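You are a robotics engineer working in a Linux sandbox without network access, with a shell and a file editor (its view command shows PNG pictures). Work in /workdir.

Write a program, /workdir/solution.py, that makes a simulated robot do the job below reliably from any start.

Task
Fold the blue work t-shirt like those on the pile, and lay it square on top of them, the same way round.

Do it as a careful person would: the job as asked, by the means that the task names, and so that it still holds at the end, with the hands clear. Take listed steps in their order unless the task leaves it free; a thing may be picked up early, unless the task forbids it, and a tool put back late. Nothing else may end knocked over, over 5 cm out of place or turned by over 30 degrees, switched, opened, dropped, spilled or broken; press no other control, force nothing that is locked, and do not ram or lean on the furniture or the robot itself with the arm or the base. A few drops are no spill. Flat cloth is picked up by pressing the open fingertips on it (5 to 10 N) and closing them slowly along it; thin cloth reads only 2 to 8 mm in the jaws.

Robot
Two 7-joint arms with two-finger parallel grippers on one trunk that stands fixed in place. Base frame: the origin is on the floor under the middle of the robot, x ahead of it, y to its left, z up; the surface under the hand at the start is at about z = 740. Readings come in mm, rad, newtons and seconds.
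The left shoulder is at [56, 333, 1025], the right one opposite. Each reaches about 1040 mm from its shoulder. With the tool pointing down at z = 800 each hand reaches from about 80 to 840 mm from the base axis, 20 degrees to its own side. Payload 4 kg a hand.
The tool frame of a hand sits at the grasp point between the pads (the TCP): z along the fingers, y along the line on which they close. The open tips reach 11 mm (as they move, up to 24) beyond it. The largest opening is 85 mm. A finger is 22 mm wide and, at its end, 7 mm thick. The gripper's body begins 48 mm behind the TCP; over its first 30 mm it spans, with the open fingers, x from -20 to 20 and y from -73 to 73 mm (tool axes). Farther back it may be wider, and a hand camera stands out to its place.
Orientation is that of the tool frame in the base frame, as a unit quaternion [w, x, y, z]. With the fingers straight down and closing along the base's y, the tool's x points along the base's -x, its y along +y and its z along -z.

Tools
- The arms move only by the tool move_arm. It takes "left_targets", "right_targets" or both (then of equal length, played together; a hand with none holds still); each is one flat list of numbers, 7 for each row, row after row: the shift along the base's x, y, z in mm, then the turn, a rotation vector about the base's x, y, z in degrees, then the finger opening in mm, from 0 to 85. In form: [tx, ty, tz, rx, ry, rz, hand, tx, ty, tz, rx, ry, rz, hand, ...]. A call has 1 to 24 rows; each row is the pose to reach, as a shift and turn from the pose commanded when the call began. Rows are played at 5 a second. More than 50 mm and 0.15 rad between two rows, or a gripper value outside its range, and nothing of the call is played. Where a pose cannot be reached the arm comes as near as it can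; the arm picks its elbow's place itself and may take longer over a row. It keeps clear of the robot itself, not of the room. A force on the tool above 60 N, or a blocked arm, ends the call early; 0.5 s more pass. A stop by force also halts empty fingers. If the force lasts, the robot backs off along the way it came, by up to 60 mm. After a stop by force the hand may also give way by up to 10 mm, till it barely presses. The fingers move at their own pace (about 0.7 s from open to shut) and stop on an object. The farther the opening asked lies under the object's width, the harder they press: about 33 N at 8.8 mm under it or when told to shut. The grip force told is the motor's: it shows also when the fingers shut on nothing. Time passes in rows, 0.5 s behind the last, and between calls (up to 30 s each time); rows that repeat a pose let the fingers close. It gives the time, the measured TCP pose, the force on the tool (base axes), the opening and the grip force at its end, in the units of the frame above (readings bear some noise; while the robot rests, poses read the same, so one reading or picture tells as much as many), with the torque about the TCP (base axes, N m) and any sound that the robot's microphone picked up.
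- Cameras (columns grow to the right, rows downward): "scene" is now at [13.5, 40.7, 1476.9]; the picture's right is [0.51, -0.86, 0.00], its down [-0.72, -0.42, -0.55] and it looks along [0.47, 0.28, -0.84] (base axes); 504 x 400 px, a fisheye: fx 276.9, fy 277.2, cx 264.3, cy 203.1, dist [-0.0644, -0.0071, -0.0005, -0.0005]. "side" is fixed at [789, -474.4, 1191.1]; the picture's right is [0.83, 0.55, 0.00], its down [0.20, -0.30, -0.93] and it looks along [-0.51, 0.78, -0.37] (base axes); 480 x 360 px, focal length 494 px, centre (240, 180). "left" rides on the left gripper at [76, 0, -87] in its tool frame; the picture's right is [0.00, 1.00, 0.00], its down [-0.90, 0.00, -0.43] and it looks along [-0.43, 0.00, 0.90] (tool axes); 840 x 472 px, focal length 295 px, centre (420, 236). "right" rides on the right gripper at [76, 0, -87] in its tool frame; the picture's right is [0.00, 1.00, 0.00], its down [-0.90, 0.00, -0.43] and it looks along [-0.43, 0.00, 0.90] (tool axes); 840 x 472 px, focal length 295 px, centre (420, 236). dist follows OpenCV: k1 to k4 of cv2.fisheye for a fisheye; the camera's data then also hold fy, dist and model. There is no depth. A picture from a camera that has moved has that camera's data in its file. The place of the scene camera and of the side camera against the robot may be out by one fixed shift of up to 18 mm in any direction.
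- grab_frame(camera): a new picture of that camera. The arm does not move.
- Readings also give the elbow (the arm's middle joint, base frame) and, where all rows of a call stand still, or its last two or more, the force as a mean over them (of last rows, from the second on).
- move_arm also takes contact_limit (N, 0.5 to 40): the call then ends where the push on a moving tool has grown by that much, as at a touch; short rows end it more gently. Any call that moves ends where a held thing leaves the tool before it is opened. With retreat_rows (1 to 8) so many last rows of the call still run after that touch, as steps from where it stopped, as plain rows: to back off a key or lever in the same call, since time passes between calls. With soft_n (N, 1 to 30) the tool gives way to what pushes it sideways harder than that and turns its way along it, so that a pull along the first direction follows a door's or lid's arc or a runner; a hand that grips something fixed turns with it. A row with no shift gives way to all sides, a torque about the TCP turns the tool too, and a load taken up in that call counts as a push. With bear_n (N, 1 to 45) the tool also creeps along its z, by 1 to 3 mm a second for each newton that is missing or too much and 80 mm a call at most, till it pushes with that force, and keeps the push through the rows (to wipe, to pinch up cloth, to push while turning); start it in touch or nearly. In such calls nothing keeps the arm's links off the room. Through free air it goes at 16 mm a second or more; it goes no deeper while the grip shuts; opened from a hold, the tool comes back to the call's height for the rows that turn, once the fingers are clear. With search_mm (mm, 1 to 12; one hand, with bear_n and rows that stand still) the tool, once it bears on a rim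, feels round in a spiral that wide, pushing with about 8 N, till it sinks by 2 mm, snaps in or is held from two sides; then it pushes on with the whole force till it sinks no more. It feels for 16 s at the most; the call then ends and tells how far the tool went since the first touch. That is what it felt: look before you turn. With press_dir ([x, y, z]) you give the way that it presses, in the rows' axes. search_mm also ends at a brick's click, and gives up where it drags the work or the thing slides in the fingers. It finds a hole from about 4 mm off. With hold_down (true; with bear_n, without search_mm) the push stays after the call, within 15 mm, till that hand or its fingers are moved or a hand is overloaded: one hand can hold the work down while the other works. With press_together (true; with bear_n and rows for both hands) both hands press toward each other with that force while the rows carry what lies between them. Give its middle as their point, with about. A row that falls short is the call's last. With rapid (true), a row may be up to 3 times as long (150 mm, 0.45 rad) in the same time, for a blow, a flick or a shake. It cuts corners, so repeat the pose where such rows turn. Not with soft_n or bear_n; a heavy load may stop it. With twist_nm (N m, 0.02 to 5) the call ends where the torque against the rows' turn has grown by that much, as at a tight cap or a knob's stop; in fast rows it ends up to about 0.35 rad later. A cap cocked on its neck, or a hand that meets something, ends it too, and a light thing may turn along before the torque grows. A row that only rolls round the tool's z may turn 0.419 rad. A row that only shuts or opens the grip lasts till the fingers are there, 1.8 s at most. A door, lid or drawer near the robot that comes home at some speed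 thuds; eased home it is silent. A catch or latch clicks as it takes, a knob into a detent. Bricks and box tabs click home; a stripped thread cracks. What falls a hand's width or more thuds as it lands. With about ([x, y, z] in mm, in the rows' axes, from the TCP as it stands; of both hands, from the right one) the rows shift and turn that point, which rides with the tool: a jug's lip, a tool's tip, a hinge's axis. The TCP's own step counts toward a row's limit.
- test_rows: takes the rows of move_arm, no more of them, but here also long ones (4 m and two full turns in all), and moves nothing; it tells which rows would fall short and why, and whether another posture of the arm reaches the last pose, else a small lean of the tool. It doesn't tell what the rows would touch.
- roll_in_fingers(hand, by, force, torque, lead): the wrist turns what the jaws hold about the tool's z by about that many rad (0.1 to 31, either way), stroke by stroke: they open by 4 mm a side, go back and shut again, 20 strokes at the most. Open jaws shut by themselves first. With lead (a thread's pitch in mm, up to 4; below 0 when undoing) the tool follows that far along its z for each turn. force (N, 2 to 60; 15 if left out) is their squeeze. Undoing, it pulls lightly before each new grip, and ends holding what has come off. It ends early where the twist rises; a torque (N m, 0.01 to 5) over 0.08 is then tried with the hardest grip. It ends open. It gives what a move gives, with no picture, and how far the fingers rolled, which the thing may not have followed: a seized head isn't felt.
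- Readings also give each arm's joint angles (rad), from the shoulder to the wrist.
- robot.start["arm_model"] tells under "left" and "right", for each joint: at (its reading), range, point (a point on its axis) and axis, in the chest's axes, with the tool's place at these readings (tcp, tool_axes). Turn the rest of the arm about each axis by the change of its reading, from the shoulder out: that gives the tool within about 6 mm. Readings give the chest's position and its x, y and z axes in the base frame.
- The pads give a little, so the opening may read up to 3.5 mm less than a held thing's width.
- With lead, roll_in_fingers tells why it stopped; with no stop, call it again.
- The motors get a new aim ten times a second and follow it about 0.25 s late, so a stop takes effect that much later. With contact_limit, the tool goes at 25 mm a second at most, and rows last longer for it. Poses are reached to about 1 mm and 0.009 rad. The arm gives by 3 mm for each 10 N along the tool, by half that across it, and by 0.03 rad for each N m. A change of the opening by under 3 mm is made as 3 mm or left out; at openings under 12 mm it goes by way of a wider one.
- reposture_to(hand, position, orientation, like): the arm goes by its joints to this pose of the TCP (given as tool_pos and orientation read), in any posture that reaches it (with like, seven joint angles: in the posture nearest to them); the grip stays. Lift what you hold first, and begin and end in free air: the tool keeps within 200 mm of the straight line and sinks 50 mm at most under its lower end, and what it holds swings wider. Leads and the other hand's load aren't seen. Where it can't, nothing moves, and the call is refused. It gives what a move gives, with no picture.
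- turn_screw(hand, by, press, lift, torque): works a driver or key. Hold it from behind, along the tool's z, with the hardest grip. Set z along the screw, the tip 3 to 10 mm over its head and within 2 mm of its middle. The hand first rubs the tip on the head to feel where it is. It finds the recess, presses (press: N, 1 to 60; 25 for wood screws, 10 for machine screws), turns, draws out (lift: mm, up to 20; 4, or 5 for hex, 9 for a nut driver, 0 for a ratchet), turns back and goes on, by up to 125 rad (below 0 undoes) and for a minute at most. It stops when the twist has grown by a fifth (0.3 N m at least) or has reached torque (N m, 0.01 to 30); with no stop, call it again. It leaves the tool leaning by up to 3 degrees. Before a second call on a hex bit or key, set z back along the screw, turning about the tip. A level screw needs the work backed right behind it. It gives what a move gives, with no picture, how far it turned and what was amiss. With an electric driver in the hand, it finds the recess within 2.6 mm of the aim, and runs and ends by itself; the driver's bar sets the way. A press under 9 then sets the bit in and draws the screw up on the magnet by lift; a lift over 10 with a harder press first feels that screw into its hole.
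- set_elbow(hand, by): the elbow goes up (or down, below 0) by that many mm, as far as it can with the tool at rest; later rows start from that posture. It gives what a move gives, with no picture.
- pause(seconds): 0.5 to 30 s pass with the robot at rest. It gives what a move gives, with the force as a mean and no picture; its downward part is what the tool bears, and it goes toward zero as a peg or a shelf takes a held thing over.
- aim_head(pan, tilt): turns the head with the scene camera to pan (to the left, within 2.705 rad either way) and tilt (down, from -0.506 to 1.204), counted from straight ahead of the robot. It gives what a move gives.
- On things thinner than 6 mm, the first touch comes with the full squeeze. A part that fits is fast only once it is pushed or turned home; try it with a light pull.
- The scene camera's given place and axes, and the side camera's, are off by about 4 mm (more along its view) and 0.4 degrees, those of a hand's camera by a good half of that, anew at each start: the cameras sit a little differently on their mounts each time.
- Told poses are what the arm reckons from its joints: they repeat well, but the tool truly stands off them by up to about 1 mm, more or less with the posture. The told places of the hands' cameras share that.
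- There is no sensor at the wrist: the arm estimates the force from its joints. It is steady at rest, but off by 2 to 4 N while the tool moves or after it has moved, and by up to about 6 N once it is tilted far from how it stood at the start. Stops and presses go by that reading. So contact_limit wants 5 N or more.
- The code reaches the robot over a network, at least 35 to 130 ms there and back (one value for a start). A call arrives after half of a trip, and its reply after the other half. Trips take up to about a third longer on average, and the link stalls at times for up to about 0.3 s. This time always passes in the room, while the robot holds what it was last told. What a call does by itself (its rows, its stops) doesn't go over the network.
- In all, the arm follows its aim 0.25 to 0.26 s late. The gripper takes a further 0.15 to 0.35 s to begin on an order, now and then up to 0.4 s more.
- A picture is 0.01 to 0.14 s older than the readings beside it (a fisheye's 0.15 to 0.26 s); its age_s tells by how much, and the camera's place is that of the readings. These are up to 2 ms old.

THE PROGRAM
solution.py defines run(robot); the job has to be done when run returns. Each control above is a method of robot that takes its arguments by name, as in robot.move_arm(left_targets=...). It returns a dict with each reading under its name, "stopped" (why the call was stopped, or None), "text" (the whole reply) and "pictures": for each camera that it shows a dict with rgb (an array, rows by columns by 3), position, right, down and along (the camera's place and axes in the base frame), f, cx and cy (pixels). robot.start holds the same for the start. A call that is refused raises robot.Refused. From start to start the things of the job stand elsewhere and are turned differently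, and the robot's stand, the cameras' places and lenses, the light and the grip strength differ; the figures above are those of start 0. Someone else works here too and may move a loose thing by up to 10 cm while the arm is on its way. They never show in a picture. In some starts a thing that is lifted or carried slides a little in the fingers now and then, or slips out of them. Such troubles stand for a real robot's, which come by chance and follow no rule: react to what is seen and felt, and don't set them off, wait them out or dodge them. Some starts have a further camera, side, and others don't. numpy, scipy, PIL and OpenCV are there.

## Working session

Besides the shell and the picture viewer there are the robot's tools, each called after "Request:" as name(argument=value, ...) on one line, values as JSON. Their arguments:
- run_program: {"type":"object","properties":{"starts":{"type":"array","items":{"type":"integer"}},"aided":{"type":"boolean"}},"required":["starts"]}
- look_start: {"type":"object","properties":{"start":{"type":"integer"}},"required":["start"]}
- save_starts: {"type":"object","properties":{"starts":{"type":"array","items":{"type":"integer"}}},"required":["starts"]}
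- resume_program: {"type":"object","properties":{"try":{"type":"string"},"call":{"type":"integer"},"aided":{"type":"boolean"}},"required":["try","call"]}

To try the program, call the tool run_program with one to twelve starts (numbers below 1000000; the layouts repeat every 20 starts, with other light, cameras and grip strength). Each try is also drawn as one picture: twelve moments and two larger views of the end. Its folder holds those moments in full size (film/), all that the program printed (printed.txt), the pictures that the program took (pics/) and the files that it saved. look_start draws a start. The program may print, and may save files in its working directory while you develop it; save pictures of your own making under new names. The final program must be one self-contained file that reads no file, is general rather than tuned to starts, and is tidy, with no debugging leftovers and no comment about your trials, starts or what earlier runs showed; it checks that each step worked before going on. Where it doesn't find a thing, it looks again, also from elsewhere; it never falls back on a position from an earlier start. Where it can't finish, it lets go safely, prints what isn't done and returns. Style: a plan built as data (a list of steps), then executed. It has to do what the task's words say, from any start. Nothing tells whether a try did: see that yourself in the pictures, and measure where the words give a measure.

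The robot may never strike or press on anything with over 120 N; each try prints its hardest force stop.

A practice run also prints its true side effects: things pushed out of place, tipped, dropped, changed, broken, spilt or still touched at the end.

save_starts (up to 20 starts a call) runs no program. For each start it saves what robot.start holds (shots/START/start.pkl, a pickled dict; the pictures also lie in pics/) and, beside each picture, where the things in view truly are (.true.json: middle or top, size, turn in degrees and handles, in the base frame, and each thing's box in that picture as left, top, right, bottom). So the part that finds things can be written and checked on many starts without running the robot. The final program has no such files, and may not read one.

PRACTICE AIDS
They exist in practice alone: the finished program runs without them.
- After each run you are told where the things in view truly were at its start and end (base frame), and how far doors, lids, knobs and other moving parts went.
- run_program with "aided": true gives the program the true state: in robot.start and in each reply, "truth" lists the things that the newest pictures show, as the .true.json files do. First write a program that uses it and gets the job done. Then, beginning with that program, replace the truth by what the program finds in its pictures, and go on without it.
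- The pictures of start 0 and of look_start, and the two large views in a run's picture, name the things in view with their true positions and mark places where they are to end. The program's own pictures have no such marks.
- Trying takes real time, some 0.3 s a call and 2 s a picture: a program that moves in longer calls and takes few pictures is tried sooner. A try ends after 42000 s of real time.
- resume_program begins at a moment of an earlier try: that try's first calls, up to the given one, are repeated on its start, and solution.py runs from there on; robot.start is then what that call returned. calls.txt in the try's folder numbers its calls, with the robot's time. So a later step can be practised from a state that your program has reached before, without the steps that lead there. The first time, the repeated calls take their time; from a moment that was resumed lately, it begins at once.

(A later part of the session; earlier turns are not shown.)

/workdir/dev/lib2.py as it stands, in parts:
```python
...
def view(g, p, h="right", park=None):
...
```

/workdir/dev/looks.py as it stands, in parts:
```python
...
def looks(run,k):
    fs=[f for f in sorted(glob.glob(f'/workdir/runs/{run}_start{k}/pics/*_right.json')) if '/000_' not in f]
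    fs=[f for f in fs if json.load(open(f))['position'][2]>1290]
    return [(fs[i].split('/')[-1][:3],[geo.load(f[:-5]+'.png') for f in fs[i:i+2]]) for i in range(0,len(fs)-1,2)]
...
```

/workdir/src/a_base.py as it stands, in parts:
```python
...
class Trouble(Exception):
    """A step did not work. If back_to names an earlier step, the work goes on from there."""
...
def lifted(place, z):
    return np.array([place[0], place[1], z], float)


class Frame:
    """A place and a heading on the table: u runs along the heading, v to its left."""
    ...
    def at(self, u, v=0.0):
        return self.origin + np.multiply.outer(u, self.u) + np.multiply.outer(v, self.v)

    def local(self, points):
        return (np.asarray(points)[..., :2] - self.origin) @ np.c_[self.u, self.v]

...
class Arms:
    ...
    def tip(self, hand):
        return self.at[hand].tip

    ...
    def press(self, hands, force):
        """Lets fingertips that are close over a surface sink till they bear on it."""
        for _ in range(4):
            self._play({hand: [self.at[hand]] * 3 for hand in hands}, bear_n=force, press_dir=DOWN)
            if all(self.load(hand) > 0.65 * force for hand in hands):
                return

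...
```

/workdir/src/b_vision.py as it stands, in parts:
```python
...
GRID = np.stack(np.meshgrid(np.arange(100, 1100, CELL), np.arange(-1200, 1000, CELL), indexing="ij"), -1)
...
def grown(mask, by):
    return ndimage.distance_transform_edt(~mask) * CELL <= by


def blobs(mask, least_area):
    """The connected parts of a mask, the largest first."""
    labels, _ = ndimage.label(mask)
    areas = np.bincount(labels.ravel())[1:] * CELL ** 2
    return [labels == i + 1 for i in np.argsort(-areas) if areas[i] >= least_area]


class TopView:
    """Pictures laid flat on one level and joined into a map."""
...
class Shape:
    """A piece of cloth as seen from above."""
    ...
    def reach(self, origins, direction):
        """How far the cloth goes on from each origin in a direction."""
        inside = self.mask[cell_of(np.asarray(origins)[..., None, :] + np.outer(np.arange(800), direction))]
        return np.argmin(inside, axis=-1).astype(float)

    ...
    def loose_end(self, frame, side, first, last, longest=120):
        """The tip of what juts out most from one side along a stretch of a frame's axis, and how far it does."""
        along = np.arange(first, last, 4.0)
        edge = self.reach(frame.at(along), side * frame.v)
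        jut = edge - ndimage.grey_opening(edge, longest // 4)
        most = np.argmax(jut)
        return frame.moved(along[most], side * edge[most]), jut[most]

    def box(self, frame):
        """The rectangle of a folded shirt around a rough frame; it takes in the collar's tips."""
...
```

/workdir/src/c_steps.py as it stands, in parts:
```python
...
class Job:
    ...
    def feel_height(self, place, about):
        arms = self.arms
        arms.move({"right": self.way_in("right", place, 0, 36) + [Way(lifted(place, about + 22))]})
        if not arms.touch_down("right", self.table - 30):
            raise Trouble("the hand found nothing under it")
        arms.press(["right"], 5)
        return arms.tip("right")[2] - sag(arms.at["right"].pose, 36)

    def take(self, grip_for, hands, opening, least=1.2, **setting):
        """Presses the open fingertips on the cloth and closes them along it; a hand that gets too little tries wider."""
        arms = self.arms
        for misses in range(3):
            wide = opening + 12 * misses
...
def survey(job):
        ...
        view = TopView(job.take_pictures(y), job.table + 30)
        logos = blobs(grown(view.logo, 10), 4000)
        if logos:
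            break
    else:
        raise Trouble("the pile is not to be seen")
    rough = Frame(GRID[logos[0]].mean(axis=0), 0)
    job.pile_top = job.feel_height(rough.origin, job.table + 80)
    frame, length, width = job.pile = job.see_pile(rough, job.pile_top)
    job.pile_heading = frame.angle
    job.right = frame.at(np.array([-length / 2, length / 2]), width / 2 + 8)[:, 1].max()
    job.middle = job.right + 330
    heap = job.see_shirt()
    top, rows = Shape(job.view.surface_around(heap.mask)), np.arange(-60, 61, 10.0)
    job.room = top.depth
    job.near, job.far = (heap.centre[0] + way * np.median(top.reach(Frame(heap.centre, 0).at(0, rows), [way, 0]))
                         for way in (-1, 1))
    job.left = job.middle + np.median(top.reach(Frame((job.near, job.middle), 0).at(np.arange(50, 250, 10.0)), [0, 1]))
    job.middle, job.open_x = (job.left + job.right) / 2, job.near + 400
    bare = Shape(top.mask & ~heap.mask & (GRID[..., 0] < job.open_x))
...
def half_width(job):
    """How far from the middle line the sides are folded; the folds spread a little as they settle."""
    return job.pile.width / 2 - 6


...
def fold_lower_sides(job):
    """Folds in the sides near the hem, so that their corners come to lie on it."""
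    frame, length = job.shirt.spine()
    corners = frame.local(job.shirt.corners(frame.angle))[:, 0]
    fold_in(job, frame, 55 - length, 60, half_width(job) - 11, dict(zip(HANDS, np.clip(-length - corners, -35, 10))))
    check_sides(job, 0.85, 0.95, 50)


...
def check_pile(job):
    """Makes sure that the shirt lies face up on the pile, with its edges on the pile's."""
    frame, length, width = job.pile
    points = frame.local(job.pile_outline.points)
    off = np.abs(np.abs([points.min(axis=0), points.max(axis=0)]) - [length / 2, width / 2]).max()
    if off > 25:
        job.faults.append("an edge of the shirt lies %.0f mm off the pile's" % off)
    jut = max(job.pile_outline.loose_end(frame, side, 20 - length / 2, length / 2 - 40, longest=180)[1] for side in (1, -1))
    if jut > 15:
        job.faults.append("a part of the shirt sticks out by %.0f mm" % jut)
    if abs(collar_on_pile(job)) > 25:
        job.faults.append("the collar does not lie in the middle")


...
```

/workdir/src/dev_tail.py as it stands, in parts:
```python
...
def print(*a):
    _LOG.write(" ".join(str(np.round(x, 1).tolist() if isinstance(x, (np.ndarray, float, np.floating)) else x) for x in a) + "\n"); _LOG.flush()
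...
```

```bash
cd /workdir; grep -n "def looking" -A8 src/a_base.py; sed -n 1,25p dev/looks.py; cat > dev/top295.py <<'E'
exec(open('/workdir/dev/looks.py').read().split("if __name__")[0])
for r,k in (('058',295),('057',275),('056',255)):
    L=looks(r,k)
    print(r,k,[ (x[0],np.round(x[1][0]['position'])) for x in L[:4]])
    v=TopView(L[0][1],770); lg=blobs(grown(v.logo,10),4000); rough=Frame(GRID[lg[0]].mean(0),0)
    for top in (779,795,810):
        P=L[1][1]; view=TopView(P,top-10); cloth=view.cloth&TopView(P,748).cloth
        b=Shape(blobs(cloth,50000)[0]).box(rough)
        _,aside,above=view.eyes[0]-lifted(b.frame.origin,top); w=b.width-abs(aside)/above*(top-740)
        right=b.frame.at(np.array([-b.length/2,b.length/2]),w/2+8)[:,1].max()
        print(top,np.round(b.frame.origin),round(b.frame.angle,1),b.length,round(w),'edge',round(b.frame.origin[1]-w/2),'next look y',round(right+270,1))
E
timeout 120 python3 dev/top295.py; for k in 291 296 299 285; do cat runs/058_start$k/printed.txt | tail -4; done; timeout 100 python3 dev/neck.py 058_291 058_296 058_293 058_292 058_285 058_299
```

```text
335:def looking(y, pitch):
336-    """The right hand high over the table, with its camera facing down."""
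337-    pose = pitched(0, pitch)
338-    wrist = SHOULDER["right"] + [260, np.clip(y - SHOULDER["right"][1], -400, 400), 505]
339-    return Way(wrist + pose.apply([0, 0, HAND]), 0, 85, pose)
340-
341-
# usage: looks.py RUN cols width start[:from[:to]]...   mosaics of each look, in the T frame
exec(open('/workdir/dev/vt.py').read())
def looks(run,k):
    fs=[f for f in sorted(glob.glob(f'/workdir/runs/{run}_start{k}/pics/*_right.json')) if '/000_' not in f]
    fs=[f for f in fs if json.load(open(f))['position'][2]>1290]
    return [(fs[i].split('/')[-1][:3],[geo.load(f[:-5]+'.png') for f in fs[i:i+2]]) for i in range(0,len(fs)-1,2)]
if __name__=='__main__':
    run,n,w=sys.argv[1],int(sys.argv[2]),int(sys.argv[3]); ims=[];lab=[]
    for a in sys.argv[4:]:
        a=[int(x) for x in a.split(':')]; k=a[0]; dx,dy=OFF[k%20]
        for name,P in looks(run,k)[(a[1] if len(a)>1 else 4):(a[2] if len(a)>2 else None)]:
            pile=P[0]['position'][1]-dy<-100 and OFF[k%20][1]>-560 and abs(P[0]['position'][1]-70)>5
            y=P[0]['position'][1]-dy if pile else 85
            v=TopView(P,795 if pile else 745); c=Canvas(v.rgb,220+dx,1010+dx,y-400+dy,y+400+dy,1.0,0.7)
            ims.append(geo.grid(c.im[:,:,::-1],220,1010,y-400,y+400,1.0)); lab.append(f'{k}:{name}')
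        while len(ims)%n and os.environ.get('PAD'): ims.append(ims[-1]*0); lab.append('')
    mont(ims,'/workdir/v/m.png',n,w,lab)
058 295 [('005', array([ 418., -291., 1315.])), ('016', array([ 418., -729., 1315.])), ('020', array([ 418., -490., 1315.])), ('030', array([ 418., -481., 1312.]))]
779 [ 534. -905.] -1.5 362.0 272 edge -1041 next look y -486.5
795 [ 532. -901.] -1.3 355.0 258 edge -1030 next look y -489.9
810 [ 530. -897.] -1.9 348.0 244 edge -1019 next look y -491.3
057 275 [('006', array([ 418., -264., 1316.])), ('015', array([ 418., -730., 1311.])), ('020', array([ 418., -490., 1311.])), ('029', array([ 419., -480., 1312.]))]
779 [ 527. -905.] 0.4 355.0 273 edge -1042 next look y -489.6
795 [ 525. -901.] 0.2 348.0 259 edge -1030 next look y -492.8
810 [ 524. -897.] 0.0 343.0 246 edge -1020 next look y -496.5
056 255 [('006', array([ 419., -278., 1315.])), ('015', array([ 418., -729., 1314.])), ('019', array([ 418., -476., 1315.])), ('028', array([ 419., -470., 1314.]))]
779 [ 531. -901.] -0.6 358.0 273 edge -1038 next look y -484.9
795 [ 530. -898.] -0.8 352.0 259 edge -1027 next look y -488.0
810 [ 528. -894.] -0.8 344.0 246 edge -1017 next look y -490.6
step: bring the collar to the middle
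step: check how it lies
step: put the pile back in its place
not done: a part of the shirt sticks out by 18 mm
step: bring the collar to the middle
step: check how it lies
step: put the pile back in its place
done
step: bring the collar to the middle
step: check how it lies
step: put the pile back in its place
not done: an edge of the shirt lies 698 mm off the pile's
step: bring the collar to the middle
step: check how it lies
step: put the pile back in its place
not done: a part of the shirt sticks out by 17 mm
058_291 pile +1.1 print u -14 v +29 span 192 n 1622 tilt +4.4 mid130 +35 est120 +38
058_296 pile +1.9 print u -17 v +26 span 195 n 1583 tilt +3.7 mid130 +31 est120 +34
058_293 pile +1.0 print u -7 v -3 span 190 n 1600 tilt -4.4 mid130 -11 est120 -12
058_292 pile +1.0 print u -6 v +1 span 190 n 1541 tilt -4.6 mid130 -9 est120 -9
058_285 pile +1.9 print u -15 v +16 span 190 n 1548 tilt +0.3 mid130 +14 est120 +16
058_299 pile +2.5 print u -18 v +19 span 192 n 1425 tilt +0.4 mid130 +19 est120 +20
```

```bash
cd /workdir; python3 - <<'E'
p='src/c_steps.py'; s=open(p).read()
def rep(a,b):
    global s
    assert s.count(a)==1,a
    s=s.replace(a,b)
rep('''            raise Trouble("the hand found nothing under it")
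        arms.press(["right"], 5)
''','''            raise Trouble("the hand found nothing under it")
        for _ in range(6):      # the arm can also feel a touch in free air, so it goes on till it sinks no more
            height = arms.tip("right")[2]
            arms.press(["right"], 9)
            if arms.tip("right")[2] > height - 3:
                break
        arms.press(["right"], 5)
''')
rep("return job.pile.width / 2 - 6","return job.pile.width / 2 - 7")
rep("half_width(job) - 11,","half_width(job) - 15,")
rep('''    frame, length, width = job.pile
    points = frame.local(job.pile_outline.points)
    off = np.abs(np.abs([points.min(axis=0), points.max(axis=0)]) - [length / 2, width / 2]).max()
''','''    (frame, length, width), outline = job.pile, job.pile_outline
    stretch = 20 - length / 2, length / 2 - 40
    ends = frame.local(job.stack.frame.at(np.array([1, -1]) * job.stack.length / 2))[:, 0]
    sides = [outline.reach(frame.at(np.arange(*stretch, 4.0)), side * frame.v).max() for side in (1, -1)]
    off = np.abs(np.abs([ends, sides]).T - [length / 2, width / 2]).max()
''')
rep("max(job.pile_outline.loose_end(frame, side, 20 - length / 2, length / 2 - 40, longest=180)[1] for side in (1, -1))","max(outline.loose_end(frame, side, *stretch, longest=180)[1] for side in (1, -1))")
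open(p,'w').write(s)
E
cat src/a_base.py src/b_vision.py src/c_steps.py > solution.py; (for k in 15 0 19; do timeout 200 python3 dev/dry.py $k 2>&1 | grep -i "^done\|not done\|trouble\|Error\|layout\|close" & done; wait); timeout 100 python3 dev/looks.py 058 3 560 291:-2 296:-2 299:-3:-1
```

```text
layout 0
    close fold_in_half  129
    close lay_on_pile  124
    close centre_collar  128
done
done
layout 19
    close lay_on_pile  130
done
done
layout 15
done
done
```

View /workdir/v/m.png

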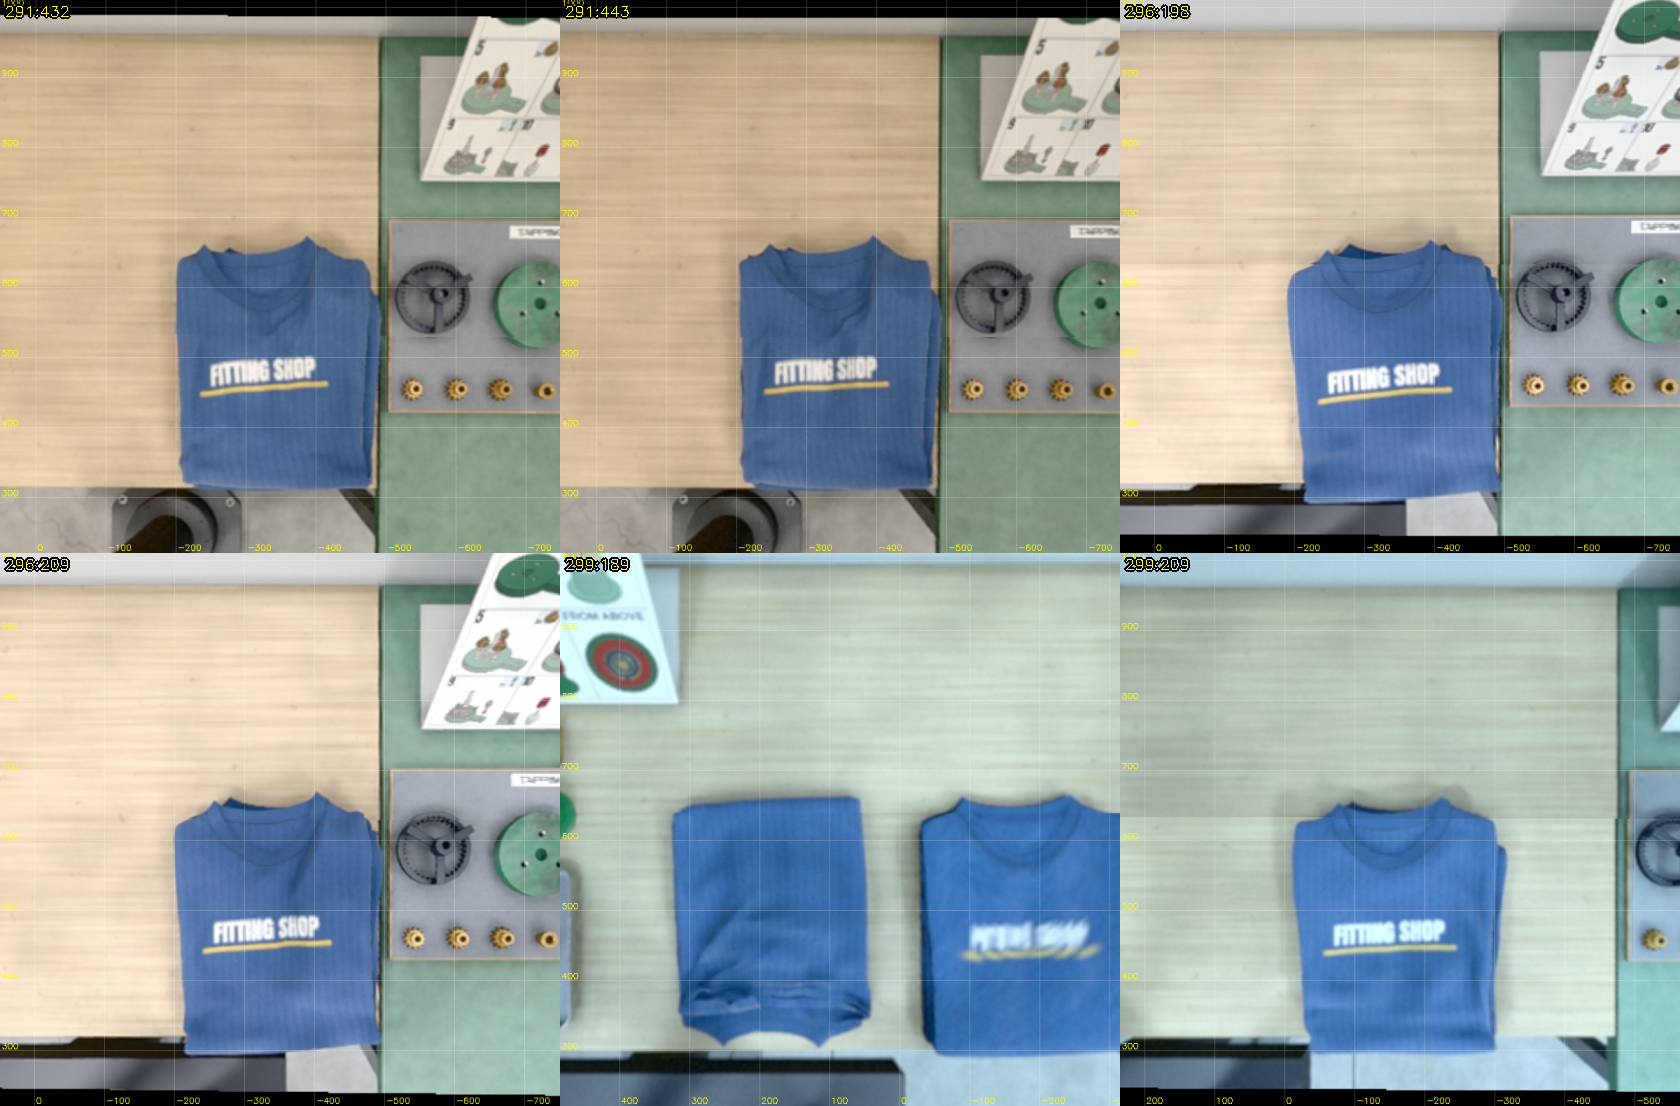

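```bash
cd /workdir; cp solution.py old/solution_059.py; for f in a_base b_vision c_steps; do cp src/$f.py old/${f}_059.py; done; python3 -m pyflakes solution.py 2>&1 | head; grep -n "truth\|open(\|pickle\|imwrite" solution.py; sed -n 1,22p solution.py; ls runs | sed 's/.*start//' | sort -n | tail -3
```

```text
python3.13: No module named pyflakes
"""Fold the crumpled t-shirt like those on the pile and lay it on top of them.

The shirt is opened by its sleeves, laid out face down by its hem, folded in at
the sides and in half, turned on the table, and carried by its fold to the pile,
where it comes down face up.

Places are those of the fingertips in the base frame, in mm. Angles are in degrees.
"""
from collections import Counter, namedtuple
from contextlib import suppress

import cv2
import numpy as np
from scipy import ndimage, stats
from scipy.spatial.transform import Rotation, Slerp

HANDS = ("left", "right")
SIDE = {"left": 1, "right": -1}

# The robot.
SHOULDER = {"left": np.array([60.0, 330, 1025]), "right": np.array([60.0, -330, 1025])}
UPPER_ARM, FOREARM, HAND = 421.0, 314.0, 332.0
295
296
299
```

Request:
run_program(starts=[300,302,315,311,305,301,304,307,308,310,317,318])

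```text
start 300: the program ran to its end; ended at 338 s after 166 calls; force stops 0; side effects: none; picture: runs/059_start300/film.png
truly, at the start (base frame, mm): blue work t-shirt middle [571.0, 43.0, 777.0], its own corners (two of the hem, then the upper outer ends) [[466.0, 22.0, 742.0], [571.0, 77.0, 742.0], [502.0, 172.0, 741.0], [513.0, -3.0, 741.0]], the middle of its top edge [696.0, 124.0, 742.0], 14% lying open; folded blue t-shirt middle [481.0, -352.0, 769.0], turned -89.0 degrees; folded blue t-shirt middle [498.0, -347.0, 749.0], turned -91.0 degrees; brush pot middle [636.0, 495.0, 765.0], turned -90.0 degrees; pot brush middle [734.0, 505.0, 802.0], turned -90.0 degrees
truly, at the end (base frame, mm): blue work t-shirt middle [456.0, -354.0, 793.0], its own corners (two of the hem, then the upper outer ends) [[590.0, -304.0, 797.0], [593.0, -407.0, 797.0], [539.0, -429.0, 797.0], [532.0, -309.0, 793.0]], the middle of its top edge [636.0, -356.0, 781.0], 27% lying open; red towel middle [482.0, 597.0, 767.0], its own corners [[453.0, 618.0, 745.0], [409.0, 495.0, 745.0], [559.0, 553.0, 768.0], [577.0, 715.0, 741.0]], 25% lying open; steel tray middle [447.0, 587.0, 752.0], turned -90.0 degrees; pot funnel middle [620.0, 673.0, 762.0], turned -90.0 degrees; pot strainer middle [620.0, 591.0, 760.0], turned -90.0 degrees
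step: find the pile, the shirt and the free table
step: open the shirt by its sleeves
step: lay it out face down
step: fold in the sleeves
step: bring the hem on to the table
step: fold in the lower sides
step: draw the side seams straight
step: tuck in what sticks out
step: fold it in half
step: bring it to length
step: turn it round on the table
step: bring the pile within reach
step: lay the shirt on the pile
step: bring the collar to the middle
step: check how it lies
step: put the pile back in its place
done

start 302: the program ran to its end; ended at 343 s after 164 calls; force stops 0; side effects: none; picture: runs/059_start302/film.png
truly, at the start (base frame, mm): blue work t-shirt middle [539.0, -83.0, 777.0], its own corners (two of the hem, then the upper outer ends) [[453.0, -147.0, 742.0], [525.0, -53.0, 742.0], [421.0, 4.0, 741.0], [506.0, -150.0, 741.0]], the middle of its top edge [617.0, 43.0, 742.0], 14% lying open; folded blue t-shirt middle [431.0, -502.0, 769.0], turned -89.0 degrees; folded blue t-shirt middle [448.0, -497.0, 749.0], turned -91.0 degrees; brush pot middle [586.0, 345.0, 765.0], turned -90.0 degrees; pot brush middle [684.0, 355.0, 802.0], turned -90.0 degrees; red towel middle [432.0, 447.0, 767.0], its own corners [[403.0, 468.0, 745.0], [359.0, 345.0, 745.0], [509.0, 403.0, 768.0], [527.0, 565.0, 741.0]], 25% lying open
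truly, at the end (base frame, mm): blue work t-shirt middle [423.0, -501.0, 792.0], its own corners (two of the hem, then the upper outer ends) [[564.0, -464.0, 792.0], [565.0, -601.0, 788.0], [503.0, -583.0, 797.0], [505.0, -431.0, 794.0]], the middle of its top edge [607.0, -481.0, 781.0], 29% lying open; red towel middle [432.0, 447.0, 767.0], its own corners [[403.0, 468.0, 745.0], [359.0, 345.0, 745.0], [509.0, 403.0, 768.0], [527.0, 565.0, 741.0]], 25% lying open; pot funnel middle [570.0, 523.0, 762.0], turned -90.0 degrees; steel tray middle [397.0, 437.0, 752.0], turned -90.0 degrees; pot strainer middle [570.0, 441.0, 760.0], turned -90.0 degrees
step: find the pile, the shirt and the free table
step: open the shirt by its sleeves
step: lay it out face down
step: fold in the sleeves
step: bring the hem on to the table
step: fold in the lower sides
step: draw the side seams straight
step: tuck in what sticks out
step: fold it in half
step: bring it to length
step: turn it round on the table
step: bring the pile within reach
step: lay the shirt on the pile
step: bring the collar to the middle
step: check how it lies
step: put the pile back in its place
done

start 315: the program ran to its end; ended at 507 s after 231 calls; force stops 0; side effects: none; picture: runs/059_start315/film.png
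truly, at the start (base frame, mm): blue work t-shirt middle [611.0, -512.0, 777.0], its own corners (two of the hem, then the upper outer ends) [[508.0, -539.0, 742.0], [610.0, -478.0, 742.0], [536.0, -387.0, 741.0], [556.0, -562.0, 741.0]], the middle of its top edge [732.0, -425.0, 742.0], 14% lying open; red towel middle [533.0, 47.0, 767.0], its own corners [[503.0, 68.0, 745.0], [459.0, -55.0, 745.0], [609.0, 3.0, 768.0], [627.0, 164.0, 741.0]], 25% lying open; steel tray middle [497.0, 37.0, 752.0], turned -90.0 degrees; brush pot middle [686.0, -55.0, 765.0], turned -90.0 degrees; pot strainer middle [670.0, 41.0, 760.0], turned -90.0 degrees; pot funnel middle [670.0, 123.0, 762.0], turned -90.0 degrees; pot brush middle [784.0, -45.0, 802.0], turned -90.0 degrees; dust lid middle [758.0, 37.0, 750.0], turned -90.0 degrees; brush block middle [784.0, -45.0, 753.0], turned -90.0 degrees
truly, at the end (base frame, mm): blue work t-shirt middle [517.0, -893.0, 793.0], its own corners (two of the hem, then the upper outer ends) [[678.0, -820.0, 785.0], [675.0, -1016.0, 787.0], [557.0, -996.0, 806.0], [600.0, -862.0, 784.0]], the middle of its top edge [688.0, -886.0, 781.0], 27% lying open
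step: find the pile, the shirt and the free table
step: open the shirt by its sleeves
step: lay it out face down
step: fold in the sleeves
step: bring the hem on to the table
step: fold in the lower sides
step: draw the side seams straight
step: tuck in what sticks out
step: fold it in half
step: bring it to length
step: turn it round on the table
step: bring the pile within reach
step: lay the shirt on the pile
step: bring the collar to the middle
step: check how it lies
step: put the pile back in its place
done

start 311: the program ran to its end; ended at 344 s after 166 calls; force stops 0; side effects: none; picture: runs/059_start311/film.png
truly, at the start (base frame, mm): blue work t-shirt middle [570.0, 46.0, 777.0], its own corners (two of the hem, then the upper outer ends) [[464.0, 48.0, 742.0], [578.0, 79.0, 742.0], [531.0, 187.0, 741.0], [503.0, 13.0, 741.0]], the middle of its top edge [709.0, 98.0, 742.0], 14% lying open; brush pot middle [636.0, 495.0, 765.0], turned -90.0 degrees; folded blue t-shirt middle [481.0, -352.0, 769.0], turned -89.0 degrees; folded blue t-shirt middle [498.0, -347.0, 749.0], turned -91.0 degrees; pot brush middle [734.0, 505.0, 802.0], turned -90.0 degrees; red towel middle [483.0, 597.0, 767.0], its own corners [[453.0, 618.0, 745.0], [409.0, 495.0, 745.0], [559.0, 553.0, 768.0], [577.0, 714.0, 741.0]], 25% lying open; steel tray middle [447.0, 587.0, 752.0], turned -90.0 degrees; pot strainer middle [620.0, 591.0, 760.0], turned -90.0 degrees; brush block middle [734.0, 505.0, 753.0], turned -90.0 degrees
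truly, at the end (base frame, mm): blue work t-shirt middle [472.0, -355.0, 792.0], its own corners (two of the hem, then the upper outer ends) [[641.0, -287.0, 785.0], [631.0, -419.0, 789.0], [555.0, -443.0, 793.0], [539.0, -281.0, 794.0]], the middle of its top edge [640.0, -355.0, 782.0], 26% lying open; red towel middle [483.0, 597.0, 767.0], its own corners [[453.0, 618.0, 745.0], [409.0, 495.0, 745.0], [559.0, 553.0, 768.0], [577.0, 714.0, 741.0]], 25% lying open; steel tray middle [447.0, 587.0, 752.0], turned -90.0 degrees; pot funnel middle [620.0, 673.0, 762.0], turned -90.0 degrees; pot strainer middle [620.0, 591.0, 760.0], turned -90.0 degrees
step: find the pile, the shirt and the free table
step: open the shirt by its sleeves
step: lay it out face down
step: fold in the sleeves
step: bring the hem on to the table
step: fold in the lower sides
step: draw the side seams straight
step: tuck in what sticks out
step: fold it in half
step: bring it to length
step: turn it round on the table
step: bring the pile within reach
step: lay the shirt on the pile
step: bring the collar to the middle
step: check how it lies
step: put the pile back in its place
done

start 305: the program ran to its end; ended at 352 s after 166 calls; force stops 0; side effects: none; picture: runs/059_start305/film.png
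truly, at the start (base frame, mm): blue work t-shirt middle [483.0, 56.0, 777.0], its own corners (two of the hem, then the upper outer ends) [[392.0, 1.0, 742.0], [472.0, 88.0, 742.0], [374.0, 154.0, 741.0], [444.0, -7.0, 741.0]], the middle of its top edge [572.0, 175.0, 742.0], 14% lying open; pot brush middle [634.0, 405.0, 802.0], turned -90.0 degrees; brush pot middle [536.0, 395.0, 765.0], turned -90.0 degrees; folded blue t-shirt middle [381.0, -452.0, 769.0], turned -89.0 degrees; folded blue t-shirt middle [398.0, -447.0, 749.0], turned -91.0 degrees; brush block middle [634.0, 405.0, 753.0], turned -90.0 degrees; pot strainer middle [520.0, 491.0, 760.0], turned -90.0 degrees; brush pot leaflet middle [791.0, 422.0, 873.0], turned -90.0 degrees; dust lid middle [608.0, 487.0, 750.0], turned -90.0 degrees; red towel middle [383.0, 497.0, 767.0], its own corners [[353.0, 518.0, 745.0], [309.0, 395.0, 745.0], [459.0, 453.0, 768.0], [477.0, 614.0, 741.0]], 25% lying open; steel tray middle [347.0, 487.0, 752.0], turned -90.0 degrees
truly, at the end (base frame, mm): blue work t-shirt middle [365.0, -459.0, 793.0], its own corners (two of the hem, then the upper outer ends) [[508.0, -437.0, 790.0], [533.0, -542.0, 789.0], [424.0, -519.0, 788.0], [431.0, -406.0, 790.0]], the middle of its top edge [540.0, -458.0, 781.0], 26% lying open; red towel middle [383.0, 497.0, 767.0], its own corners [[353.0, 518.0, 745.0], [309.0, 395.0, 745.0], [459.0, 453.0, 768.0], [477.0, 614.0, 741.0]], 25% lying open; pot funnel middle [520.0, 573.0, 762.0], turned -90.0 degrees; steel tray middle [347.0, 487.0, 752.0], turned -90.0 degrees; pot strainer middle [520.0, 491.0, 760.0], turned -90.0 degrees; pot brush middle [634.0, 405.0, 802.0], turned -90.0 degrees; dust lid middle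 [608.0, 487.0, 750.0], turned -90.0 degrees; brush pot middle [536.0, 395.0, 765.0], turned -90.0 degrees
step: find the pile, the shirt and the free table
step: open the shirt by its sleeves
step: lay it out face down
step: fold in the sleeves
step: bring the hem on to the table
step: fold in the lower sides
step: draw the side seams straight
step: tuck in what sticks out
step: fold it in half
step: bring it to length
step: turn it round on the table
step: bring the pile within reach
step: lay the shirt on the pile
step: bring the collar to the middle
step: check how it lies
step: put the pile back in its place
done

start 301: the program ran to its end; ended at 392 s after 189 calls; force stops 0; side effects: none; picture: runs/059_start301/film.png
truly, at the start (base frame, mm): blue work t-shirt middle [607.0, -283.0, 777.0], its own corners (two of the hem, then the upper outer ends) [[515.0, -336.0, 742.0], [596.0, -250.0, 742.0], [500.0, -183.0, 741.0], [567.0, -345.0, 741.0]], the middle of its top edge [699.0, -166.0, 742.0], 14% lying open; folded blue t-shirt middle [481.0, -752.0, 769.0], turned -89.0 degrees; folded blue t-shirt middle [498.0, -747.0, 749.0], turned -91.0 degrees; pot brush middle [734.0, 105.0, 802.0], turned -90.0 degrees; brush pot middle [636.0, 95.0, 765.0], turned -90.0 degrees; red towel middle [483.0, 197.0, 767.0], its own corners [[453.0, 218.0, 745.0], [409.0, 95.0, 745.0], [559.0, 153.0, 768.0], [577.0, 314.0, 741.0]], 25% lying open; pot strainer middle [620.0, 191.0, 760.0], turned -90.0 degrees; brush block middle [734.0, 105.0, 753.0], turned -90.0 degrees; steel tray middle [447.0, 187.0, 752.0], turned -90.0 degrees; dust lid middle [708.0, 187.0, 750.0], turned -90.0 degrees
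truly, at the end (base frame, mm): blue work t-shirt middle [460.0, -749.0, 793.0], its own corners (two of the hem, then the upper outer ends) [[595.0, -706.0, 801.0], [608.0, -820.0, 792.0], [535.0, -834.0, 797.0], [532.0, -697.0, 790.0]], the middle of its top edge [631.0, -749.0, 781.0], 27% lying open
step: find the pile, the shirt and the free table
step: open the shirt by its sleeves
step: lay it out face down
step: fold in the sleeves
step: bring the hem on to the table
step: fold in the lower sides
step: draw the side seams straight
step: tuck in what sticks out
step: fold it in half
step: bring it to length
step: turn it round on the table
step: bring the pile within reach
step: lay the shirt on the pile
step: bring the collar to the middle
step: check how it lies
step: put the pile back in its place
done

start 304: the program ran to its end; ended at 345 s after 168 calls; force stops 0; side effects: none; picture: runs/059_start304/film.png
truly, at the start (base frame, mm): blue work t-shirt middle [431.0, -20.0, 777.0], its own corners (two of the hem, then the upper outer ends) [[344.0, -82.0, 742.0], [418.0, 11.0, 742.0], [317.0, 70.0, 741.0], [397.0, -86.0, 741.0]], the middle of its top edge [513.0, 103.0, 742.0], 14% lying open; folded blue t-shirt middle [381.0, -452.0, 769.0], turned -89.0 degrees; brush pot middle [536.0, 395.0, 765.0], turned -90.0 degrees; pot brush middle [634.0, 405.0, 802.0], turned -90.0 degrees; folded blue t-shirt middle [398.0, -447.0, 749.0], turned -91.0 degrees
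truly, at the end (base frame, mm): blue work t-shirt middle [363.0, -455.0, 793.0], its own corners (two of the hem, then the upper outer ends) [[499.0, -423.0, 796.0], [489.0, -512.0, 796.0], [421.0, -538.0, 794.0], [430.0, -388.0, 790.0]], the middle of its top edge [539.0, -458.0, 781.0], 26% lying open; red towel middle [382.0, 497.0, 767.0], its own corners [[353.0, 518.0, 745.0], [309.0, 395.0, 745.0], [459.0, 453.0, 768.0], [477.0, 615.0, 741.0]], 25% lying open; pot funnel middle [520.0, 573.0, 762.0], turned -90.0 degrees; steel tray middle [347.0, 487.0, 752.0], turned -90.0 degrees; pot strainer middle [520.0, 491.0, 760.0], turned -90.0 degrees; pot brush middle [634.0, 405.0, 802.0], turned -90.0 degrees; dust lid middle [608.0, 487.0, 750.0], turned -90.0 degrees; brush pot middle [536.0, 395.0, 765.0], turned -90.0 degrees
step: find the pile, the shirt and the free table
step: open the shirt by its sleeves
step: lay it out face down
step: fold in the sleeves
step: bring the hem on to the table
step: fold in the lower sides
step: draw the side seams straight
step: tuck in what sticks out
step: fold it in half
step: bring it to length
step: turn it round on the table
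step: bring the pile within reach
step: lay the shirt on the pile
step: bring the collar to the middle
step: check how it lies
step: put the pile back in its place
done

start 307: the program ran to its end; ended at 370 s after 188 calls; force stops 0; side effects: none; picture: runs/059_start307/film.png
truly, at the start (base frame, mm): blue work t-shirt middle [539.0, -268.0, 777.0], its own corners (two of the hem, then the upper outer ends) [[459.0, -338.0, 742.0], [523.0, -239.0, 742.0], [416.0, -190.0, 741.0], [512.0, -337.0, 741.0]], the middle of its top edge [608.0, -137.0, 742.0], 14% lying open; folded blue t-shirt middle [431.0, -702.0, 769.0], turned -89.0 degrees; folded blue t-shirt middle [448.0, -697.0, 749.0], turned -91.0 degrees; red towel middle [432.0, 247.0, 767.0], its own corners [[403.0, 268.0, 745.0], [359.0, 145.0, 745.0], [509.0, 203.0, 768.0], [527.0, 365.0, 741.0]], 25% lying open; brush pot middle [586.0, 145.0, 765.0], turned -90.0 degrees; steel tray middle [397.0, 237.0, 752.0], turned -90.0 degrees; pot brush middle [684.0, 155.0, 802.0], turned -90.0 degrees
truly, at the end (base frame, mm): blue work t-shirt middle [409.0, -689.0, 793.0], its own corners (two of the hem, then the upper outer ends) [[552.0, -653.0, 800.0], [518.0, -772.0, 801.0], [484.0, -775.0, 804.0], [457.0, -637.0, 790.0]], the middle of its top edge [594.0, -665.0, 781.0], 28% lying open
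step: find the pile, the shirt and the free table
step: open the shirt by its sleeves
step: lay it out face down
step: fold in the sleeves
step: bring the hem on to the table
step: fold in the lower sides
step: draw the side seams straight
step: tuck in what sticks out
step: fold it in half
step: bring it to length
step: turn it round on the table
step: bring the pile within reach
step: lay the shirt on the pile
step: bring the collar to the middle
step: check how it lies
step: put the pile back in its place
done

start 308: the program ran to its end; ended at 344 s after 168 calls; force stops 0; side effects: none; picture: runs/059_start308/film.png
truly, at the start (base frame, mm): blue work t-shirt middle [604.0, 127.0, 777.0], its own corners (two of the hem, then the upper outer ends) [[511.0, 75.0, 742.0], [593.0, 160.0, 742.0], [498.0, 229.0, 741.0], [563.0, 65.0, 741.0]], the middle of its top edge [697.0, 243.0, 742.0], 14% lying open; folded blue t-shirt middle [481.0, -352.0, 769.0], turned -89.0 degrees; folded blue t-shirt middle [498.0, -347.0, 749.0], turned -91.0 degrees; brush pot middle [636.0, 495.0, 765.0], turned -90.0 degrees; pot brush middle [734.0, 505.0, 802.0], turned -90.0 degrees; red towel middle [483.0, 597.0, 767.0], its own corners [[453.0, 618.0, 745.0], [409.0, 495.0, 745.0], [559.0, 553.0, 768.0], [577.0, 714.0, 741.0]], 25% lying open; steel tray middle [447.0, 587.0, 752.0], turned -90.0 degrees
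truly, at the end (base frame, mm): blue work t-shirt middle [468.0, -355.0, 793.0], its own corners (two of the hem, then the upper outer ends) [[612.0, -298.0, 786.0], [591.0, -394.0, 802.0], [532.0, -415.0, 794.0], [531.0, -318.0, 800.0]], the middle of its top edge [648.0, -363.0, 781.0], 28% lying open; red towel middle [483.0, 597.0, 767.0], its own corners [[453.0, 618.0, 745.0], [409.0, 495.0, 745.0], [559.0, 553.0, 768.0], [577.0, 714.0, 741.0]], 25% lying open; steel tray middle [447.0, 587.0, 752.0], turned -90.0 degrees; pot funnel middle [620.0, 673.0, 762.0], turned -90.0 degrees; pot strainer middle [620.0, 591.0, 760.0], turned -90.0 degrees
step: find the pile, the shirt and the free table
step: open the shirt by its sleeves
step: lay it out face down
step: fold in the sleeves
step: bring the hem on to the table
step: fold in the lower sides
step: draw the side seams straight
step: tuck in what sticks out
step: fold it in half
step: bring it to length
step: turn it round on the table
step: bring the pile within reach
step: lay the shirt on the pile
step: bring the collar to the middle
step: check how it lies
step: put the pile back in its place
done

start 310: the program ran to its end; ended at 442 s after 221 calls; force stops 0; side effects: tee pile was pushed out of place; picture: runs/059_start310/film.png
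truly, at the start (base frame, mm): blue work t-shirt middle [554.0, -187.0, 777.0], its own corners (two of the hem, then the upper outer ends) [[448.0, -188.0, 742.0], [561.0, -154.0, 742.0], [511.0, -48.0, 741.0], [489.0, -222.0, 741.0]], the middle of its top edge [692.0, -131.0, 742.0], 14% lying open; folded blue t-shirt middle [481.0, -652.0, 769.0], turned -89.0 degrees; folded blue t-shirt middle [498.0, -647.0, 749.0], turned -91.0 degrees; steel tray middle [447.0, 287.0, 752.0], turned -90.0 degrees; red towel middle [483.0, 297.0, 767.0], its own corners [[453.0, 318.0, 745.0], [409.0, 195.0, 745.0], [559.0, 253.0, 768.0], [577.0, 414.0, 741.0]], 25% lying open; brush pot middle [636.0, 195.0, 765.0], turned -90.0 degrees; pot strainer middle [620.0, 291.0, 760.0], turned -90.0 degrees
truly, at the end (base frame, mm): blue work t-shirt middle [459.0, -558.0, 794.0], its own corners (two of the hem, then the upper outer ends) [[608.0, -519.0, 787.0], [611.0, -615.0, 789.0], [513.0, -647.0, 806.0], [508.0, -486.0, 794.0]], the middle of its top edge [628.0, -545.0, 782.0], 27% lying open
step: find the pile, the shirt and the free table
step: open the shirt by its sleeves
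step: lay it out face down
step: fold in the sleeves
step: bring the hem on to the table
step: fold in the lower sides
step: draw the side seams straight
step: tuck in what sticks out
step: fold it in half
step: bring it to length
step: turn it round on the table
step: bring the pile within reach
step: lay the shirt on the pile
trouble: an arm fell 57 mm short
step: lay the shirt on the pile
trouble: the shirt is not to be seen
step: lay the shirt on the pile
trouble: the shirt is not to be seen
not done: lay the shirt on the pile; bring the collar to the middle; check how it lies; put the pile back in its place

start 317: the program ran to its end; ended at 427 s after 209 calls; force stops 0; side effects: none; picture: runs/059_start317/film.png
truly, at the start (base frame, mm): blue work t-shirt middle [537.0, 91.0, 777.0], its own corners (two of the hem, then the upper outer ends) [[431.0, 79.0, 742.0], [541.0, 125.0, 742.0], [480.0, 226.0, 741.0], [475.0, 50.0, 741.0]], the middle of its top edge [668.0, 161.0, 742.0], 14% lying open; brush pot middle [636.0, 495.0, 765.0], turned -90.0 degrees; pot brush middle [734.0, 505.0, 802.0], turned -90.0 degrees; red towel middle [483.0, 597.0, 767.0], its own corners [[453.0, 618.0, 745.0], [409.0, 495.0, 745.0], [559.0, 553.0, 768.0], [577.0, 714.0, 741.0]], 25% lying open; steel tray middle [447.0, 587.0, 752.0], turned -90.0 degrees; pot strainer middle [620.0, 591.0, 760.0], turned -90.0 degrees; brush block middle [734.0, 505.0, 753.0], turned -90.0 degrees; folded blue t-shirt middle [481.0, -352.0, 769.0], turned -89.0 degrees; dust lid middle [708.0, 587.0, 750.0], turned -90.0 degrees; folded blue t-shirt middle [498.0, -347.0, 749.0], turned -91.0 degrees; pot funnel middle [620.0, 673.0, 762.0], turned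 -90.0 degrees
truly, at the end (base frame, mm): blue work t-shirt middle [451.0, -348.0, 793.0], its own corners (two of the hem, then the upper outer ends) [[603.0, -317.0, 781.0], [598.0, -401.0, 786.0], [517.0, -399.0, 791.0], [505.0, -273.0, 792.0]], the middle of its top edge [626.0, -340.0, 782.0], 26% lying open; red towel middle [483.0, 597.0, 767.0], its own corners [[453.0, 618.0, 745.0], [409.0, 495.0, 745.0], [559.0, 553.0, 768.0], [577.0, 714.0, 741.0]], 25% lying open; steel tray middle [447.0, 587.0, 752.0], turned -90.0 degrees; pot funnel middle [620.0, 673.0, 762.0], turned -90.0 degrees; pot strainer middle [620.0, 591.0, 760.0], turned -90.0 degrees
step: find the pile, the shirt and the free table
step: open the shirt by its sleeves
step: lay it out face down
step: fold in the sleeves
step: bring the hem on to the table
step: fold in the lower sides
step: draw the side seams straight
step: tuck in what sticks out
step: fold it in half
step: bring it to length
step: turn it round on the table
step: bring the pile within reach
step: lay the shirt on the pile
step: bring the collar to the middle
step: check how it lies
step: put the pile back in its place
done

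start 318: the program ran to its end; ended at 468 s after 216 calls; force stops 0; side effects: none; picture: runs/059_start318/film.png
truly, at the start (base frame, mm): blue work t-shirt middle [492.0, -370.0, 777.0], its own corners (two of the hem, then the upper outer ends) [[399.0, -423.0, 742.0], [481.0, -337.0, 742.0], [385.0, -269.0, 741.0], [451.0, -432.0, 741.0]], the middle of its top edge [584.0, -253.0, 742.0], 14% lying open; brush pot middle [536.0, 95.0, 765.0], turned -90.0 degrees; red towel middle [383.0, 197.0, 767.0], its own corners [[353.0, 218.0, 745.0], [309.0, 95.0, 745.0], [459.0, 153.0, 768.0], [477.0, 314.0, 741.0]], 25% lying open; steel tray middle [347.0, 187.0, 752.0], turned -90.0 degrees; pot brush middle [634.0, 105.0, 802.0], turned -90.0 degrees; pot strainer middle [520.0, 191.0, 760.0], turned -90.0 degrees; folded blue t-shirt middle [381.0, -752.0, 769.0], turned -89.0 degrees; folded blue t-shirt middle [398.0, -747.0, 749.0], turned -91.0 degrees; brush block middle [634.0, 105.0, 753.0], turned -90.0 degrees; dust lid middle [608.0, 187.0, 750.0], turned -90.0 degrees; pot funnel middle [520.0, 273.0, 762.0], turned -90.0 degrees
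truly, at the end (base frame, mm): blue work t-shirt middle [358.0, -747.0, 795.0], its own corners (two of the hem, then the upper outer ends) [[501.0, -705.0, 790.0], [509.0, -802.0, 797.0], [435.0, -807.0, 795.0], [421.0, -701.0, 804.0]], the middle of its top edge [534.0, -730.0, 782.0], 26% lying open
step: find the pile, the shirt and the free table
step: open the shirt by its sleeves
step: lay it out face down
step: fold in the sleeves
step: bring the hem on to the table
step: fold in the lower sides
step: draw the side seams straight
step: tuck in what sticks out
step: fold it in half
step: bring it to length
step: turn it round on the table
step: bring the pile within reach
step: lay the shirt on the pile
step: bring the collar to the middle
step: check how it lies
step: put the pile back in its place
done
```

```bash
cd /workdir; tail -48 runs/059_start310/calls.txt | awk '{printf "%s %s %s | ", $1,$2,$4}'; echo; tail -42 runs/059_start301/calls.txt | awk '{printf "%s %s %s | ", $1,$2,$4}'; echo; (timeout 100 python3 dev/neck.py 059_300 059_302 059_315 059_311 059_305 059_301 059_304 059_307 059_308 059_317 059_318 > /tmp/neck.txt 2>&1 &) ; timeout 100 env C=4 W=450 python3 dev/place.py 059_300 059_302 059_315 059_311 059_305 059_301 059_304 059_307 059_308 059_317 059_318 2>&1 | tail -30; cat /tmp/neck.txt
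```

```text
174 354.5 grab_frame | 175 355.9 move_arm | 176 356.0 grab_frame | 177 360.7 reposture_to | 178 366.9 move_arm | 179 367.1 grab_frame | 180 367.3 grab_frame | 181 369.0 move_arm | 182 370.3 move_arm | 183 371.5 move_arm | 184 374.0 move_arm | 185 379.4 move_arm | 186 380.5 move_arm | 187 384.1 move_arm | 188 386.6 move_arm | 189 388.7 move_arm | 190 390.2 move_arm | 191 392.8 move_arm | 192 400.2 move_arm | 193 401.8 move_arm | 194 408.0 reposture_to | 195 408.1 grab_frame | 196 409.4 move_arm | 197 409.5 grab_frame | 198 412.3 move_arm | 199 412.4 grab_frame | 200 413.6 move_arm | 201 413.8 grab_frame | 202 418.2 move_arm | 203 418.3 grab_frame | 204 420.3 move_arm | 205 420.4 grab_frame | 206 422.0 move_arm | 207 423.4 move_arm | 208 426.2 move_arm | 209 426.4 grab_frame | 210 427.6 move_arm | 211 427.7 grab_frame | 212 430.3 move_arm | 213 430.4 grab_frame | 214 432.5 move_arm | 215 432.6 grab_frame | 216 436.7 move_arm | 217 436.9 grab_frame | 218 438.9 move_arm | 219 439.0 grab_frame | 220 441.0 move_arm | 221 442.4 move_arm | 
148 306.7 move_arm | 149 306.8 grab_frame | 150 308.4 move_arm | 151 308.5 grab_frame | 152 312.9 move_arm | 153 316.2 move_arm | 154 320.0 move_arm | 155 321.5 move_arm | 156 324.9 move_arm | 157 325.0 grab_frame | 158 326.3 move_arm | 159 326.4 grab_frame | 160 330.2 move_arm | 161 330.3 grab_frame | 162 332.2 move_arm | 163 332.3 grab_frame | 164 336.6 reposture_to | 165 342.1 move_arm | 166 342.2 grab_frame | 167 342.5 grab_frame | 168 344.2 move_arm | 169 345.4 move_arm | 170 346.6 move_arm | 171 350.1 move_arm | 172 355.5 move_arm | 173 356.5 move_arm | 174 360.1 move_arm | 175 362.6 move_arm | 176 364.2 move_arm | 177 370.3 move_arm | 178 371.8 move_arm | 179 371.9 grab_frame | 180 373.3 move_arm | 181 373.5 grab_frame | 182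 378.3 move_arm | 183 382.0 move_arm | 184 385.9 move_arm | 185 387.3 move_arm | 186 390.7 move_arm | 187 390.8 grab_frame | 188 392.3 move_arm | 189 392.4 grab_frame | 
059_300 pile 357x274 +1.0 end 358x268 | beyond: far -4 near +7 left -5 right +7 | near edge r/l +5/+6 | bar [ -1. -30.] -0.2 
059_302 pile 357x275 +0.8 end 366x292 | beyond: far +12 near -6 left +6 right +18 | near edge r/l -5/-6 | bar [17. 14.] -2.6 
059_315 pile 353x311 +0.6 end 347x301 | beyond: far -3 near +0 left +1 right -4 | near edge r/l -3/+0 | bar [  1. -16.] -0.7 
059_311 pile 358x273 +1.1 end 354x269 | beyond: far -2 near -4 left -2 right +18 | near edge r/l -4/-4 | bar [  1. -10.] +0.4 
059_305 pile 362x274 +1.9 end 354x276 | beyond: far -2 near -3 left -6 right +9 | near edge r/l -2/-1 | bar [ -0. -22.] +1.2 
059_301 pile 356x272 +2.3 end 354x268 | beyond: far -6 near +2 left -5 right +12 | near edge r/l +3/-4 | bar [ -3. -12.] -1.6 
059_304 pile 361x272 +1.1 end 359x262 | beyond: far -4 near +4 left -4 right +6 | near edge r/l +4/-2 | bar [  2. -12.] -0.6 
059_307 pile 360x274 +2.3 end 371x275 | beyond: far +3 near +9 left +4 right +0 | near edge r/l +8/+3 | bar [ 7. 10.] +1.7 
059_308 pile 356x272 +1.1 end 358x279 | beyond: far +12 near -1 left -6 right +18 | near edge r/l -2/-4 | bar [12. -5.] -5.2 
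059_317 pile 358x275 +1.1 end 362x267 | beyond: far -4 near +12 left -6 right -6 | near edge r/l +10/+8 | bar [-10.  -5.] +0.1 
059_318 pile 358x274 +4.2 end 358x264 | beyond: far +0 near -1 left -6 right +2 | near edge r/l -2/+2 | bar [ 5. -5.] +2.2 
059_300 pile +1.0 print u -20 v -2 span 188 n 1541 tilt -0.2 mid130 -4 est120 -2
059_302 pile +0.8 print u -1 v +24 span 190 n 1447 tilt -1.7 mid130 +18 est120 +21
059_315 pile +0.6 print u -17 v +16 span 188 n 1450 tilt -1.6 mid130 +12 est120 +13
059_311 pile +1.1 print u -19 v +3 span 190 n 1546 tilt +0.8 mid130 +6 est120 +5
059_305 pile +1.9 print u -22 v -3 span 184 n 1478 tilt +0.7 mid130 -2 est120 -1
059_301 pile +2.3 print u -21 v +2 span 184 n 1459 tilt -1.1 mid130 +0 est120 -1
059_304 pile +1.1 print u -20 v +0 span 190 n 1574 tilt +0.1 mid130 -1 est120 +0
059_307 pile +2.3 print u -13 v +23 span 188 n 1462 tilt +2.2 mid130 +27 est120 +27
059_308 pile +1.1 print u -7 v +6 span 190 n 1596 tilt -4.2 mid130 -3 est120 -3
059_317 pile +1.1 print u -28 v +10 span 192 n 1629 tilt +0.3 mid130 +10 est120 +11
059_318 pile +4.2 print u -16 v +12 span 185 n 1511 tilt +2.4 mid130 +17 est120 +17
```

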